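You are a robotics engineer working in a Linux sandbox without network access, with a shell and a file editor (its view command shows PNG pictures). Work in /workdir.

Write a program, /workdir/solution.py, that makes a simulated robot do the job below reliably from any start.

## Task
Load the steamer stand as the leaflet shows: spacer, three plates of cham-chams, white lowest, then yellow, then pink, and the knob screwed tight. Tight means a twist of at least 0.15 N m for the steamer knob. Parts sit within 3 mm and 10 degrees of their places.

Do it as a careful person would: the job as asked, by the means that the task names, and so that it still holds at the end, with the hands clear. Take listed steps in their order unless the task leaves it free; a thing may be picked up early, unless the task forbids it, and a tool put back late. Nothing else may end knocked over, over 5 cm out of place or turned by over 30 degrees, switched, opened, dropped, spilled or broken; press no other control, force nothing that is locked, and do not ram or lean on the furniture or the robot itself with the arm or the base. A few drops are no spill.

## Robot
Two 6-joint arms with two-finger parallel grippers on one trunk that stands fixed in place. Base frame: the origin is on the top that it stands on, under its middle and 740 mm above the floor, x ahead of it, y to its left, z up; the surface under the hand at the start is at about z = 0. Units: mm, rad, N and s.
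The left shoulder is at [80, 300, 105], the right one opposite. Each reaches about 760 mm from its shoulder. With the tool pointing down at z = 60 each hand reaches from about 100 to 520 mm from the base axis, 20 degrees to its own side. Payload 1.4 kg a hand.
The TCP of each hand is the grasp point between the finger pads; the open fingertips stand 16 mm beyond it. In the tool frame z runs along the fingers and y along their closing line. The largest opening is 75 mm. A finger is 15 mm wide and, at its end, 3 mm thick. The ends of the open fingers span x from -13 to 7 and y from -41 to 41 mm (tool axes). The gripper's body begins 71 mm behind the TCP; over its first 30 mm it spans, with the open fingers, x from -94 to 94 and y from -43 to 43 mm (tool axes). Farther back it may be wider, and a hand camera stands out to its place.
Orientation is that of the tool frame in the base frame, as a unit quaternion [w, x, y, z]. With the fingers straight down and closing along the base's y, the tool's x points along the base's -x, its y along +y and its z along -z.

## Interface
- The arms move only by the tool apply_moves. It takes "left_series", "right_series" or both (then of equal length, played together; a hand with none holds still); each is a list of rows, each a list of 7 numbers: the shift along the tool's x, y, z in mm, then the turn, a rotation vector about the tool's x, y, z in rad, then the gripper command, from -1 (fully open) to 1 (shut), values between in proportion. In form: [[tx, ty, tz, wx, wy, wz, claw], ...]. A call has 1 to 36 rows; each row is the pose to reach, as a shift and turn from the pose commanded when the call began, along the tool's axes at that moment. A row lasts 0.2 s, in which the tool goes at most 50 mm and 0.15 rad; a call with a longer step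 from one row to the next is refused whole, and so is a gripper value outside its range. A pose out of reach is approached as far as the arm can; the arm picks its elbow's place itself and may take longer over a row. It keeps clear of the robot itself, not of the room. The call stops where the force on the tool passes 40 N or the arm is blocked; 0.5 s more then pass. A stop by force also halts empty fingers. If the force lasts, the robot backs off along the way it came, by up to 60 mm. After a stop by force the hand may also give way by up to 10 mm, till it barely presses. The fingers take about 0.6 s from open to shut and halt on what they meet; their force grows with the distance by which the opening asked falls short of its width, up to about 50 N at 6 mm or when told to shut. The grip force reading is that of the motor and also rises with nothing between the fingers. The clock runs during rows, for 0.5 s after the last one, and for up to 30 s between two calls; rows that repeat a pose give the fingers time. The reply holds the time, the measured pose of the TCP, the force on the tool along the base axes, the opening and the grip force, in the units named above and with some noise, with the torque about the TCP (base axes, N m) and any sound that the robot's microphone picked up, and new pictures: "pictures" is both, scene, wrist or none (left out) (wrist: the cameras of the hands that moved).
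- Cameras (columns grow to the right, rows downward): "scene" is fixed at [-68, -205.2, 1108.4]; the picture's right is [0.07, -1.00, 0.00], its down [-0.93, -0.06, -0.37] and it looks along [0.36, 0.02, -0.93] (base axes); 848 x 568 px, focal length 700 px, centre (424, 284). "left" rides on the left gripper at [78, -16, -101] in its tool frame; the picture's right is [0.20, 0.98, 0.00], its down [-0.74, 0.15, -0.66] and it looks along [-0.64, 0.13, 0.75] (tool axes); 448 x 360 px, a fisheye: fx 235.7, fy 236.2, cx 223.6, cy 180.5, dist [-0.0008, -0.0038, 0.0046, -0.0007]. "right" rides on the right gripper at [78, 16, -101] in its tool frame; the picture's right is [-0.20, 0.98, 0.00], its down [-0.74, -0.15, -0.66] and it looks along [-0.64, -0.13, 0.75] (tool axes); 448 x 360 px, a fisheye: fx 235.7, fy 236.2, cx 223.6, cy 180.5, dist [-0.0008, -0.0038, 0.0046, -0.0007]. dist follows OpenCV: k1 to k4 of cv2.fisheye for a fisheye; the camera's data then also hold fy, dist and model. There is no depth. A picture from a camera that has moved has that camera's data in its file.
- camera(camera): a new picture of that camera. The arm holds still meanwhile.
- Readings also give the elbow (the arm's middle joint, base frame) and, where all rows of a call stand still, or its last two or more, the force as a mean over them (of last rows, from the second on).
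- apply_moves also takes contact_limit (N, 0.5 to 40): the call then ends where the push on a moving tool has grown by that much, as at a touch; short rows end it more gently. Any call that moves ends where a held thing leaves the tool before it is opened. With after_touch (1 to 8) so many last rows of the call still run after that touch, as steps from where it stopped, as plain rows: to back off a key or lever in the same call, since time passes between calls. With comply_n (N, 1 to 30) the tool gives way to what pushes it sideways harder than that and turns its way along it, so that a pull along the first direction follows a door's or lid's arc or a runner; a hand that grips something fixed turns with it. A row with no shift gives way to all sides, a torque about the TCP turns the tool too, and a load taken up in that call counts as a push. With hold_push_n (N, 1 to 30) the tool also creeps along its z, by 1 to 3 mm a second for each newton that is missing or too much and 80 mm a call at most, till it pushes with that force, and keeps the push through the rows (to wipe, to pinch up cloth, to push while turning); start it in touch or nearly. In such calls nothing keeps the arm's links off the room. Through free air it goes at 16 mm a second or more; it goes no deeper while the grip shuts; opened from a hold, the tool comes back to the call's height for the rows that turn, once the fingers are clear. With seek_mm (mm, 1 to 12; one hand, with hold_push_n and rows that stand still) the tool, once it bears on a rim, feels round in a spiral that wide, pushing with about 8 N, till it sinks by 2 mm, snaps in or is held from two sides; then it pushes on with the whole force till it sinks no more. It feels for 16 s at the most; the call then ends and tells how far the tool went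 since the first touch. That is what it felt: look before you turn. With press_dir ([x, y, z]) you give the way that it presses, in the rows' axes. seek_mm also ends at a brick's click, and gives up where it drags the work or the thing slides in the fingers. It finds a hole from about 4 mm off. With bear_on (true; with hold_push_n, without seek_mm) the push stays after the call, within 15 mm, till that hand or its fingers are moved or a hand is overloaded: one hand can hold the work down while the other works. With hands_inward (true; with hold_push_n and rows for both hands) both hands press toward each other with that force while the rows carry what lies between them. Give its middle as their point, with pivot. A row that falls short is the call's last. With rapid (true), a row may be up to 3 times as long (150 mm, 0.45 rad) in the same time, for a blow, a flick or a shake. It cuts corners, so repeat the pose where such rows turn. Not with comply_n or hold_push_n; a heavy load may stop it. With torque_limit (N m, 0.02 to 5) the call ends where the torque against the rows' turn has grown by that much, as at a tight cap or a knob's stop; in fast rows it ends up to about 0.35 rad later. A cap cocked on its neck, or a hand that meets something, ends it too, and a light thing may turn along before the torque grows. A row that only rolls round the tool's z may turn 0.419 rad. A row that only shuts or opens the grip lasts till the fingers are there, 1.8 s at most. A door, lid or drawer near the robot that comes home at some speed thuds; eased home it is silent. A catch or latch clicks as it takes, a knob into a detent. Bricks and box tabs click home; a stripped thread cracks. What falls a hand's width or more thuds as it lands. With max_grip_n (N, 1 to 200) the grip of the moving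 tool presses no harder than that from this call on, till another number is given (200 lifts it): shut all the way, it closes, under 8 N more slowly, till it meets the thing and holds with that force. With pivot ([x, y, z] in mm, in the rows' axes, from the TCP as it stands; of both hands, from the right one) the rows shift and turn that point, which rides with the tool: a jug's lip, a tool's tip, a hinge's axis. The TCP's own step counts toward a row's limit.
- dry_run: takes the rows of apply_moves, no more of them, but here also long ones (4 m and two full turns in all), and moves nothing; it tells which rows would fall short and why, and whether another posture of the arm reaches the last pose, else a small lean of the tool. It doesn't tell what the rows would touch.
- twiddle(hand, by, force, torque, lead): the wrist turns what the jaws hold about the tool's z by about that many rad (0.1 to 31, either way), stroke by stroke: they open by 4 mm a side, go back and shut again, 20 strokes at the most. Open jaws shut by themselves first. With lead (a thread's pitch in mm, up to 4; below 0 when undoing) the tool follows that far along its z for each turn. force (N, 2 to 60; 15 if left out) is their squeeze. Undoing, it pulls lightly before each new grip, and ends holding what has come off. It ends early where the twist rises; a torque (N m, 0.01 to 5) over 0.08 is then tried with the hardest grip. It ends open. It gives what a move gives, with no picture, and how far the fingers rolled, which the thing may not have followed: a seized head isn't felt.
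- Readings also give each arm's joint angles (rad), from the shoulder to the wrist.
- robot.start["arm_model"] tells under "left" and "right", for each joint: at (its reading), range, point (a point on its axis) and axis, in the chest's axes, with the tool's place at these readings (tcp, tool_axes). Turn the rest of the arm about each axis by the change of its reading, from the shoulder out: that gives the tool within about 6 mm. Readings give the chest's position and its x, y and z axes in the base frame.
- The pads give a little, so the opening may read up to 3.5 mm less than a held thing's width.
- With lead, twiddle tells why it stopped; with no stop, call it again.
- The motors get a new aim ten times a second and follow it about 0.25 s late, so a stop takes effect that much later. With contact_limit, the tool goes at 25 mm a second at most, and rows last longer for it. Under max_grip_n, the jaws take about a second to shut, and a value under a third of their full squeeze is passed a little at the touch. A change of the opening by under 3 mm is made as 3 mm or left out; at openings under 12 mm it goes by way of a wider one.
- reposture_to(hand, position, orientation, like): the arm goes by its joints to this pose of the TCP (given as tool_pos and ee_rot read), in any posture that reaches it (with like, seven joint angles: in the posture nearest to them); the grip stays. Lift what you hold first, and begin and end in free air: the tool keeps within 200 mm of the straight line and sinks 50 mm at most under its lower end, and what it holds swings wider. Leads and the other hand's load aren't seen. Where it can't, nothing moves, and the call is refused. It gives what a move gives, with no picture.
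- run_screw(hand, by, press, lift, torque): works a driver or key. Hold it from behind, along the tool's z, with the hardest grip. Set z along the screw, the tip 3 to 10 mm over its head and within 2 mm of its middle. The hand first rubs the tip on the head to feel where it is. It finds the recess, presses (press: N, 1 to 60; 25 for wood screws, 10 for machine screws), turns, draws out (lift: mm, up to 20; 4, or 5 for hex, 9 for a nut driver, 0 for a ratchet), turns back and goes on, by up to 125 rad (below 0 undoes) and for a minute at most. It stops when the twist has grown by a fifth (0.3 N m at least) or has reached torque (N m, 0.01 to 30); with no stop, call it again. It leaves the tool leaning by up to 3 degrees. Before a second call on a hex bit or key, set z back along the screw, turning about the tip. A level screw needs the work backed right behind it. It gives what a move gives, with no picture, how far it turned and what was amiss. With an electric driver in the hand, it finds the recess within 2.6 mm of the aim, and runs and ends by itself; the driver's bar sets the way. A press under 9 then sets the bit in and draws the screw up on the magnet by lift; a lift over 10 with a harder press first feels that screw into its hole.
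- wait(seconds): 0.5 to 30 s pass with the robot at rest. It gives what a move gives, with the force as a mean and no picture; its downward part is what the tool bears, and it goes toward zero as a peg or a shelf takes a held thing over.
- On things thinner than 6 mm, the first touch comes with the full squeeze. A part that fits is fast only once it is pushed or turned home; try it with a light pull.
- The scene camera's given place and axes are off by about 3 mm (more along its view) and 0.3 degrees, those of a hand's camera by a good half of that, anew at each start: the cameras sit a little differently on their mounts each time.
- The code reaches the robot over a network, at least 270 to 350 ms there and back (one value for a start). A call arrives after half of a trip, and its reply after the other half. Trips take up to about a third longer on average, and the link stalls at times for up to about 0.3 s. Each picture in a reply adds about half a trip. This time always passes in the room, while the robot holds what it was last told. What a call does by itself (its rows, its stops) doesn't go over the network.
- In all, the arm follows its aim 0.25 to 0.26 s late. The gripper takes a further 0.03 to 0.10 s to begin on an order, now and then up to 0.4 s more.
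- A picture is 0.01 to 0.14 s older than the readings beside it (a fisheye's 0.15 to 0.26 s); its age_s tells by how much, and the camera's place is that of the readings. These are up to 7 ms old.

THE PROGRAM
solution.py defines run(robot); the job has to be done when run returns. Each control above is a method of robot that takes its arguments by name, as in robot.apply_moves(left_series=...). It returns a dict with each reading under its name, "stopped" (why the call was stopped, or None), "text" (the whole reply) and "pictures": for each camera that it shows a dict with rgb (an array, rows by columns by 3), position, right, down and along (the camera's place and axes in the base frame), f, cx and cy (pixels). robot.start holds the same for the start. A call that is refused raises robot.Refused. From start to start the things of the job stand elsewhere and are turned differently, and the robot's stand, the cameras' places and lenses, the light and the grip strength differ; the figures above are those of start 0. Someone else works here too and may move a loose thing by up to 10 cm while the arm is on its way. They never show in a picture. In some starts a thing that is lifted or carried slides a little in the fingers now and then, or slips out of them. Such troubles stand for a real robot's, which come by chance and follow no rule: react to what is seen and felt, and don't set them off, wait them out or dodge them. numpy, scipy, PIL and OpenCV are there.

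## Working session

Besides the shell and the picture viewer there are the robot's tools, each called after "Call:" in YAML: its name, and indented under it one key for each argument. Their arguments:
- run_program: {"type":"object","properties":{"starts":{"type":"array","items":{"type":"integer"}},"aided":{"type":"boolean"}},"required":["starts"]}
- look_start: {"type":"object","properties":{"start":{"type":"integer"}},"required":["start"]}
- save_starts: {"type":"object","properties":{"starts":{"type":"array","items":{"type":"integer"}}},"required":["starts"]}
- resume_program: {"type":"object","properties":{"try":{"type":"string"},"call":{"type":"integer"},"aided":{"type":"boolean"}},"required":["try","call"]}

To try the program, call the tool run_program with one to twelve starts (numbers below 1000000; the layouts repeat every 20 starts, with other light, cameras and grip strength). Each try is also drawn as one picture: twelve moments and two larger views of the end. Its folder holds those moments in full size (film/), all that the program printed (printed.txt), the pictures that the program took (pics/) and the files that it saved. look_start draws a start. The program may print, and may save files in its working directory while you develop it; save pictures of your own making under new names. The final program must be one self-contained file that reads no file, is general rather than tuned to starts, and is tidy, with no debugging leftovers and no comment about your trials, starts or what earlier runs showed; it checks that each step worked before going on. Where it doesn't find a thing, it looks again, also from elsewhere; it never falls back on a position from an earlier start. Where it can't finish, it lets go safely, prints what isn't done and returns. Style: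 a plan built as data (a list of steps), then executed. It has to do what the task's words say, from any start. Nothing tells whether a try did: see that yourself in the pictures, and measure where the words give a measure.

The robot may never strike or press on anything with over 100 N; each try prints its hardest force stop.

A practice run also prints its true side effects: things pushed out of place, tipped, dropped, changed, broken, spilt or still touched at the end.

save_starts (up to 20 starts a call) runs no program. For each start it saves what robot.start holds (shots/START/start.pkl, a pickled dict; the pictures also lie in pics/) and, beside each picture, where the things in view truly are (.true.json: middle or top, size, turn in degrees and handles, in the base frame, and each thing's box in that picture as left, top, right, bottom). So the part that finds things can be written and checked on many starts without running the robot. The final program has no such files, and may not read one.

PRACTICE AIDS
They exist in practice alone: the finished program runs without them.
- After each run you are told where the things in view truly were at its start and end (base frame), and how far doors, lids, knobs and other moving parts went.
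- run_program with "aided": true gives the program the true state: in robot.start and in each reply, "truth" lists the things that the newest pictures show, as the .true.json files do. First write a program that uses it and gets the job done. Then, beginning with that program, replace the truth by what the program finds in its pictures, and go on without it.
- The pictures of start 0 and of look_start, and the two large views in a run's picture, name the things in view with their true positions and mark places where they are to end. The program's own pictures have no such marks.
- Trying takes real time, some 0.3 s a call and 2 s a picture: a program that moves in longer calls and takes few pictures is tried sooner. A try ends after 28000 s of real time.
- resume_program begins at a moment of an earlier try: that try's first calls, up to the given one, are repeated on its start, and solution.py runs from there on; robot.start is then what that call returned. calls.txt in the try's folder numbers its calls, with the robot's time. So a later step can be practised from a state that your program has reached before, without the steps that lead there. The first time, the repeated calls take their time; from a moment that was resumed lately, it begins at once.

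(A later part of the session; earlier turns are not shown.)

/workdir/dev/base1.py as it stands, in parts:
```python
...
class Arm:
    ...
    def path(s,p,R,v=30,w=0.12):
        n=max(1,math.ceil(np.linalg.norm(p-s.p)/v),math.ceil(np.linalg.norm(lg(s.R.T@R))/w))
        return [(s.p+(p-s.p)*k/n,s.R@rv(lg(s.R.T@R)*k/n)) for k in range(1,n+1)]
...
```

Call:
run_program:
  starts: [102]
  aided: true

```text
start 102: the program ran to its end; ended at 544 s after 212 calls; force stops 0; side effects: none; picture: runs/049_start102/film.png
truly, at the start (base frame, mm): steamer stand middle [343.0, 70.0, 84.0], turned -91.0 degrees; spacer sleeve middle [238.0, 18.0, 12.0], turned 56.0 degrees; steamer plate middle [338.0, 289.0, 20.0], turned -13.0 degrees; white cham-cham middle [498.0, -177.0, 10.0], turned 104.0 degrees; white cham-cham middle [145.0, -31.0, 10.0], turned 27.0 degrees; white cham-cham middle [206.0, -100.0, 10.0], turned 76.0 degrees; white cham-cham middle [294.0, -27.0, 10.0], turned -176.0 degrees; steamer plate middle [418.0, 510.0, 20.0], turned -156.0 degrees; yellow cham-cham middle [506.0, -270.0, 10.0], turned -170.0 degrees; yellow cham-cham middle [289.0, -231.0, 22.0], turned 16.0 degrees; yellow cham-cham middle [169.0, 144.0, 10.0], turned 18.0 degrees; yellow cham-cham middle [346.0, -82.0, 22.0], turned 49.0 degrees; steamer plate middle [577.0, 246.0, 20.0], turned -81.0 degrees; pink cham-cham middle [442.0, -210.0, 22.0], turned -106.0 degrees; pink cham-cham middle [211.0, -296.0, 10.0], turned 17.0 degrees; pink cham-cham middle [380.0, -205.0, 22.0], turned -151.0 degrees
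truly, at the end (base frame, mm): steamer stand middle [344.0, 71.0, 84.0], turned -92.0 degrees; steamer plate middle [344.0, 71.0, 55.0], turned -10.0 degrees; white cham-cham middle [388.0, 64.0, 48.0], turned -10.0 degrees; white cham-cham middle [298.0, 80.0, 49.0], turned 170.0 degrees; white cham-cham middle [335.0, 26.0, 49.0], turned 80.0 degrees; white cham-cham middle [352.0, 117.0, 48.0], turned 80.0 degrees; steamer plate middle [418.0, 510.0, 20.0], turned -156.0 degrees; yellow cham-cham middle [506.0, -270.0, 10.0], turned -170.0 degrees; yellow cham-cham middle [289.0, -231.0, 22.0], turned 16.0 degrees; yellow cham-cham middle [169.0, 144.0, 10.0], turned 18.0 degrees; yellow cham-cham middle [346.0, -82.0, 22.0], turned 49.0 degrees; steamer plate middle [577.0, 246.0, 20.0], turned -81.0 degrees; pink cham-cham middle [442.0, -210.0, 22.0], turned -106.0 degrees; pink cham-cham middle [211.0, -296.0, 10.0], turned 17.0 degrees; pink cham-cham middle [380.0, -205.0, 22.0], turned -151.0 degrees; pink cham-cham middle [463.0, -41.0, 10.0], turned -149.0 degrees
```

```bash
cd /workdir/runs/048_start102; ls pics | sed -n '1,10p;150,170p'; sed -n '180,330p' calls.txt | cut -c1-150; cat ../049_start102/log.txt | sed -n '/== 4/,$p' | cut -c1-200
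```

```text
000_left.json
000_left.png
000_right.json
000_right.png
000_scene.json
000_scene.png
010_left.json
010_left.png
013_left.json
013_left.png
1299_right.png
1306_right.json
1306_right.png
1317_right.json
1317_right.png
1319_right.json
1319_right.png
1327_right.json
1327_right.png
1338_right.json
1338_right.png
1340_right.json
1340_right.png
1353_right.json
1353_right.png
1364_right.json
1364_right.png
1366_right.json
1366_right.png
1378_right.json
1378_right.png
180 456.5 s apply_moves
181 463.0 s apply_moves
182 464.1 s apply_moves
183 466.4 s apply_moves
184 467.9 s apply_moves
185 469.0 s apply_moves
186 470.2 s apply_moves
187 471.3 s apply_moves
188 472.4 s apply_moves
189 473.6 s apply_moves
190 475.1 s apply_moves
191 476.8 s apply_moves
192 478.4 s apply_moves
193 479.5 s apply_moves
194 488.1 s apply_moves
195 489.5 s apply_moves
196 490.6 s apply_moves
197 492.4 s apply_moves
198 493.6 s apply_moves
199 498.6 s apply_moves
200 499.7 s reposture_to
201 506.6 s apply_moves
202 507.7 s apply_moves
203 513.1 s apply_moves
204 514.1 s apply_moves
205 515.9 s apply_moves
206 517.1 s apply_moves
207 526.1 s apply_moves
208 527.2 s reposture_to
209 531.5 s apply_moves
210 532.6 s apply_moves
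211 534.3 s apply_moves
212 535.5 s apply_moves
213 540.9 s apply_moves
214 542.0 s reposture_to
215 548.5 s apply_moves
216 549.6 s apply_moves
217 557.3 s apply_moves
218 558.4 s reposture_to
219 563.7 s apply_moves
220 564.8 s apply_moves
221 568.5 s apply_moves
222 569.7 s apply_moves
223 571.6 s apply_moves
224 573.5 s apply_moves
225 575.0 s apply_moves
226 578.7 s apply_moves
227 580.8 s apply_moves
228 584.9 s apply_moves
229 586.0 s apply_moves
230 588.4 s apply_moves
231 590.0 s apply_moves
232 591.2 s apply_moves
233 592.3 s apply_moves
234 593.4 s apply_moves
235 594.6 s apply_moves
236 596.3 s apply_moves
237 598.0 s apply_moves
238 599.8 s apply_moves
239 601.0 s apply_moves
240 603.6 s apply_moves
241 604.7 s apply_moves
242 606.5 s apply_moves
243 608.5 s apply_moves
244 610.0 s apply_moves
245 613.5 s apply_moves
246 615.7 s apply_moves
247 617.0 s apply_moves
248 618.1 s apply_moves
249 620.4 s apply_moves
250 621.9 s apply_moves
251 623.6 s apply_moves
252 625.3 s apply_moves
253 627.0 s apply_moves
254 628.1 s apply_moves
255 630.5 s apply_moves
256 631.5 s apply_moves
257 633.4 s apply_moves
258 635.2 s apply_moves
259 636.7 s apply_moves
260 637.9 s apply_moves
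261 641.4 s apply_moves
262 643.6 s apply_moves
263 649.4 s apply_moves
264 650.5 s apply_moves
265 652.7 s apply_moves
266 654.2 s apply_moves
267 655.3 s apply_moves
268 657.0 s apply_moves
269 658.7 s apply_moves
270 660.4 s apply_moves
271 661.5 s apply_moves
272 664.4 s apply_moves
273 665.6 s apply_moves
274 667.5 s apply_moves
275 669.5 s apply_moves
276 671.0 s apply_moves
277 674.3 s apply_moves
278 676.4 s apply_moves
279 682.1 s apply_moves
280 683.2 s apply_moves
281 685.5 s apply_moves
282 687.1 s apply_moves
283 688.2 s apply_moves
284 689.3 s apply_moves
285 690.4 s apply_moves
286 691.6 s apply_moves
287 693.3 s apply_moves
288 694.9 s apply_moves
289 696.6 s apply_moves
290 697.7 s apply_moves
291 700.1 s apply_moves
292 701.2 s apply_moves
293 703.0 s apply_moves
294 704.9 s apply_moves
295 706.6 s apply_moves
296 710.2 s apply_moves
297 712.3 s apply_moves
298 713.5 s apply_moves
299 714.7 s apply_moves
300 716.9 s apply_moves
301 718.5 s apply_moves
302 719.6 s apply_moves
303 720.7 s apply_moves
304 721.8 s apply_moves
305 722.9 s apply_moves
306 724.0 s apply_moves
307 725.5 s apply_moves
308 727.2 s apply_moves
309 729.0 s apply_moves
310 730.1 s apply_moves
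311 732.6 s apply_moves
312 733.7 s apply_moves
313 735.6 s apply_moves
314 737.7 s apply_moves
315 739.2 s apply_moves
316 742.7 s apply_moves
317 744.9 s apply_moves
318 749.7 s apply_moves
319 750.8 s apply_moves
320 753.2 s apply_moves
321 754.7 s apply_moves
322 755.8 s apply_moves
323 756.9 s apply_moves
324 758.0 s apply_moves
325 759.1 s apply_moves
326 760.1 s apply_moves
327 761.8 s apply_moves
328 763.6 s apply_moves
329 765.5 s apply_moves
330 766.6 s apply_moves
== 4 [120 v33 t307] lay the white cham-chams in it
[122 v34 t313] take right white cham-cham at [145. -31.  10.] [  0. -23. -69. -29.] h-44 t-16 b0 -> [299.  79.  48.] h112 t-16 b0 w24 cost 0.2
   down [ 0.1 -0.5  0.1]
   opening 23.7 6.0
   v35 in hand [-0.1 -0.2 -0.1  0.1 -0.3 -0. ] 23.7 est [298.  81.  96.] TRUE [299.  80.  95.] y170 t1
   down [ 0.1 -0.2  0.9]
[137 v37 t347] take left white cham-cham at [ 206. -101.   10.] [  0. -59. -40. -79.] h-33 t-0 b8 -> [336.  26.  48.] h-55 t-0 b8 w24 cost 0.9
   down [-0.2  0.3 -0.5]
   opening 24.6 2.8
   v38 in hand [ 0.2 -0.1  0.1 -1.7 -1.4  0.3] 24.6 est [330.  27.  95.] TRUE [329.  27.  95.] y80 t0
   down [ 0.2 -0.   0. ]
[157 v40 t395] take left white cham-cham at [294. -27.  10.] [  0. -41. -63. -53.] h-121 t-24 b0 -> [352. 116.  49.] h112 t-24 b0 w24 cost 0.4
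   down [0.2 0.1 0.8]
   opening 23.7 5.9
   v41 in hand [ 0.3 -0.1  0.1 -2.3 -0.8 -0.8] 23.7 est [352. 116.  97.] TRUE [352. 116.  97.] y80 t0
   down [ 0.2  0.  -0.3]
[173 v43 t439] take right white cham-cham askew at [ 498. -177.   11.] [0. 0. 0. 0.] h-5 t24 b0 -> [ 286. -156.   22.] h88 t24 b0 w46 cost 7.9 RELAY
   down [-0.2  0.3  0.2]
   opening 45.6 6.1
   v44 in hand [ 0.6  0.  -0.7 -0.4  1.1 -0.3] 45.6 est [ 286. -155.   71.] TRUE [ 285. -155.   69.] y-151 t0
   down [0.2 0.3 0.4]
   v45 put [ 284.5 -154.6   22. ] [ -1.  -2. -10.   0.] TRUE [ 284. -156.   22.] y-151 t0
[194 v48 t496] take left white cham-cham at [ 285. -156.   22.] [  0. -21. -12. -16.] h-87 t16 b8 -> [389.  63.  49.] h26 t16 b8 w24 cost 1.1
   down [0.  0.3 0.2]
   opening 24.3 3.1
   v49 in hand [ 0.9 -0.  -0.1  1.  -0.2 -0.5] 24.3 est [387.  56.  95.] TRUE [386.  56.  95.] y-10 t1
   down [-0.1  0.3 -0.1]
   pocket 0 [-1.5  0.7 -0.2] y0 t0 
   pocket 2 [ 0.9 -0.9  0.8] y0 t0 
   pocket 3 [-0.1 -1.   0.8] y0 t0 
   pocket 1 [ 0.7  0.1 -0.2] y0 t0 
== end [212 v51 t543] cpu 31
```

```bash
cd /workdir/dev; cat > mp.py <<'E'
import sys,glob,os,cv2,numpy as np
run,a,b=sys.argv[1],int(sys.argv[2]),int(sys.argv[3]); n=int(sys.argv[4]) if len(sys.argv)>4 else 20
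F=sorted((int(os.path.basename(f).split('_')[0]),f) for f in glob.glob('../runs/%s/pics/*.png'%run) if 'scene' not in f)
F=[f for f in F if a<=f[0]<=b][:n]; I=[]
for k,f in F:
    im=cv2.resize(cv2.imread(f),(320,257),interpolation=cv2.INTER_AREA); cv2.putText(im,os.path.basename(f)[:-4],(3,14),0,0.5,(0,255,255),1); I.append(im)
while len(I)%5: I.append(0*I[0])
cv2.imwrite('v/a.png',np.vstack([np.hstack(I[i:i+5]) for i in range(0,len(I),5)]))
E
python3 mp.py 048_start102 150 340 25; cat src/b_room.py
```

```text
# ---------------------------------------------------------------- the things and the room

PLATE_RIM, PLATE_TOP, POCKET_FLOOR, POCKET_OUT, HUB_HEIGHT = 80.0, 10.2, 3.2, 46.0, 40.0
BASE_RIM, SPACER_SEAT, ROD_TOP, STUD_TOP = 60.0, 11.0, 152.0, 168.0
SLEEVE_RADIUS, SPACER_HEIGHT, BORE_HALF = 9.0, 24.0, 4.2
KNOB_RADIUS, KNOB_HEIGHT = 16.0, 32.0
SWEET_HALVES = np.array([23.0, 12.0, 10.0])
BOARD_HALF, BOARD_TOP = 120.0, 12.0

# The ways a cham-cham can lie, as rolls about its length, and the height of its middle in each.
ROLLS, ROLL_HEIGHTS = rad([0, 47, -47, 90]), np.array([10.0, 11.7, 11.7, 12.0])

# Each kind as cylinders (radius, bottom, top) about its own z; a cham-cham is a capsule about its x.
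CYLINDERS = {
    "stand": [(BASE_RIM, 0, 9), (5.7, 0, STUD_TOP)],
    "plate": [(PLATE_RIM, 0, PLATE_TOP), (SLEEVE_RADIUS, 0, HUB_HEIGHT)],
    "spacer": [(SLEEVE_RADIUS, 0, SPACER_HEIGHT)],
    "knob": [(KNOB_RADIUS, 0, KNOB_HEIGHT)],
    "stack": [(PLATE_RIM, 33, 140), (KNOB_RADIUS, 0, 190)],
}


def turned(*rings):
    """Points on a round part, from rings of (radius, height)."""
    return np.vstack([circle(radius, height, 36)[0] for radius, height in rings])


def sweet_cloud():
    """Points on a cham-cham, a blunt ellipsoid."""
    along, around = grid(np.linspace(-QUARTER, QUARTER, 29), np.arange(28) * math.pi / 14).T
    way = np.c_[np.sin(along), np.cos(along) * np.cos(around), np.cos(along) * np.sin(around)]
    return way / norm(np.c_[way[:, 0], norm(way[:, 1:], 2.3, axis=1)], 2.5, axis=1)[:, None] * SWEET_HALVES


CLOUDS = {
    "sweet": sweet_cloud(),
    "spacer": turned((SLEEVE_RADIUS, 0), (SLEEVE_RADIUS, SPACER_HEIGHT)),
    "knob": turned((13, 16), (15.6, 18.5), (15.6, 29), (13, KNOB_HEIGHT)),
    "neck": turned((9.8, 0), (9.8, 16)),
}
POCKETS = upright(POCKET_OUT * flat(QUARTER * np.arange(4)) + (POCKET_FLOOR + SWEET_HALVES[2]) * UP, QUARTER * np.arange(4))


class Landmark:
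    """A place where something rests for a while; sightings of it also calibrate the arms."""

    def __init__(self, T, height=0.0, doubt=0.2):
        self.place, self.height, self.doubt = np.array([*T[:2, 3], height, yaw_of(T)]), height, doubt

    @property
    def T(self):
        return upright(self.place[:3], self.place[3])


class Thing:
    """It rests at its `mark`, or is held, or sits at its `seat` in the stand's frame (`seats`: as measured)."""

    def __init__(self, kind, T, colour=None):
        self.kind, self.colour, self.T = kind, colour, T
        self.mark, self.seat, self.seats, self.hues, self.plain_sights = None, None, [], [], 0
        self.bed, self.plate, self.askew, self.votes = 0.0, None, False, np.zeros(len(ROLLS))

    def __str__(self):
        return f"{self.colour} cham-cham" if self.colour else self.kind

    @property
    def at(self):
        return self.T[:3, 3]

    @property
    def stacked(self):
        return self.seat is not None

    @property
    def roll(self):
        return 0.0 if self.askew else ROLLS[self.votes.argmax()]

    @property
    def roll_is_sure(self):
        return np.diff(np.sort(self.votes))[-1] >= 12

    def distance(self, points):
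        x, y, z = np.moveaxis(carry(inverse(self.T), points), -1, 0)
        if self.kind == "sweet":
            return np.sqrt(np.maximum(np.abs(x) - 11, 0)**2 + y**2 + (1.15 * z)**2) - 12
        if self.kind == "board":
            return outside(outside(np.abs(x) - BOARD_HALF, np.abs(y) - BOARD_HALF), z - BOARD_TOP + 4)
        out = np.hypot(x, y)
        return np.min([outside(out - r, np.maximum(low - z, z - high)) for r, low, high in CYLINDERS[self.kind]], 0)

    def parts(self):
        """The convex clouds of points that make it up."""
        if self.kind == "sweet":
            return [carry(self.T, CLOUDS["sweet"][::5])]
        return [carry(self.T, turned((r, low), (r, high))) for r, low, high in CYLINDERS.get(self.kind, ())]

    def spheres(self):
        if self.kind == "sweet":
            return np.array([(x, 0, 0, 11) for x in (-12, 0, 12)], float)
        r, low, high = CYLINDERS[self.kind][-1]
        core = [(0, 0, z, r + 1) for z in np.arange(low + r, high, r)]
        r, low, high = CYLINDERS[self.kind][0]
        disc = [(*(out * flat(a))[:2], high / 2, 7) for out in np.arange(r - 6, 20, -18)
                for a in np.linspace(0, 2 * math.pi, int(out / 2.5), endpoint=False)]
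        return np.array(core + disc, float)


class Room:
    """What the arms must keep clear of: the things, the walls, low clutter and upright cards."""

    CELL, CLUTTER, FAR = 4.0, 50.0, 505.0
    SPOTS = grid(np.arange(-100, 800, CELL), np.arange(-900, 1000, CELL), [0]).reshape(225, 475, 3)

    def __init__(self):
        self.things, self.arms, self.found_at = [], [], []
        self.left_wall, self.back_wall = 420.0, 740.0
        by_a_foot = np.min([gap(self.SPOTS, foot) for foot in FOOT.values()], 0) < 130
        self.heights = np.where(by_a_foot, 0, STUD_TOP + 4)
        self.to_cards = self.FAR - self.SPOTS[..., 0]

    def all(self, kind, colour=None):
        return [t for t in self.things if t.kind == kind and colour in (None, t.colour)]

    def one(self, kind):
        return next(iter(self.all(kind)), None)

    def loose(self, kind=None, colour=None):
        return [t for t in self.things if t.kind not in ("stand", "board") and t.mark
                and kind in (None, t.kind) and colour in (None, t.colour)]

    def stacked(self, kind, colour=None):
        return [t for t in self.all(kind, colour) if t.stacked]

    @property
    def top(self):
        return max(self.stacked("plate"), key=lambda plate: plate.seat[2, 3], default=None)

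    @property
    def next_seat(self):
        """The height at which the next part will sit on the rod."""
        return SPACER_SEAT + SPACER_HEIGHT * len(self.stacked("spacer")) + HUB_HEIGHT * len(self.stacked("plate"))

    def off_board(self, points):
        """How far outside the board's edge the points lie."""
        if not (board := self.one("board")):
            return np.full(np.shape(points)[:-1], 999.0)
        return outside(*np.moveaxis(np.abs(carry(inverse(board.T), points))[..., :2] - BOARD_HALF, -1, 0))

    def lay(self, thing):
        """Work out what a resting thing lies on, and so how high it is."""
        off = self.off_board(carry(thing.T, [(0, 0, 0), (-12, 0, 0), (12, 0, 0)]))
        thing.bed = BOARD_TOP * (off[0] < -4)
        thing.askew = thing.kind == "sweet" and off[0] >= -4 and off.min() < 17
        height = thing.bed + (ROLL_HEIGHTS[thing.votes.argmax()] if thing.kind == "sweet" else 0)
        thing.mark.height, thing.mark.doubt = (13.0, 3.0) if thing.askew else (height, 0.5 if thing.kind == "sweet" else 0.2)
        if thing.plate:
            pockets = carry(thing.plate.T, POCKETS[:, :3, 3])
            thing.askew, sunk = True, gap(pockets, thing.at).min() < 6
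            thing.mark.height, thing.mark.doubt = (pockets[0, 2], 1.0) if sunk else (pockets[0, 2] + 6, 3.0)

    def put(self, thing, T, plate=None):
        thing.T, thing.seat, thing.mark, thing.plate = T, None, Landmark(T, T[2, 3]), plate
        self.lay(thing)

    def stack(self, thing, seat):
        thing.T, thing.seat, thing.mark = self.one("stand").T @ seat, seat, None

    def move_stand(self, T):
        self.one("stand").mark = Landmark(T)
        self.update()

    def update(self):
        """Bring each thing to where its landmark, or the stand's, now is."""
        for thing in sorted(self.things, key=lambda thing: thing.stacked):
            if thing.mark:
                thing.T = thing.mark.T
                self.lay(thing)
            elif thing.stacked:
                thing.T = self.one("stand").T @ thing.seat

    def cells(self, points):
        index = np.round((points - self.SPOTS[0, 0]) / self.CELL).astype(int)
        return tuple(np.clip(index[..., k], 0, self.SPOTS.shape[k] - 1) for k in (0, 1))

    def clearance(self, points, radii, skip=(), floor=0.0):
        """The least gap between each set of spheres and the room. The cards lean back."""
        x, y, z = np.moveaxis(points, -1, 0)
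        ground = self.heights[self.cells(points)]
        cards = np.maximum(self.to_cards[self.cells(points - z[..., None] * (0.2, 0, 0))], z - 280)
        free = np.min([z - floor, self.left_wall - y, self.back_wall - x, np.hypot(x, y) - 55,
                       np.where(ground > 0, z - ground, 99), cards], 0)
        low, high = points.reshape(-1, 3).min(0), points.reshape(-1, 3).max(0)
        for thing in self.things:
            reach = 80 + {"board": 170, "stand": 170, "stack": 190, "plate": 80}.get(thing.kind, 32)
            if thing not in skip and (thing.at > low - reach).all() and (thing.at < high + reach).all():
                free = np.minimum(free, thing.distance(points))
        return (free - radii).min(-1)
```

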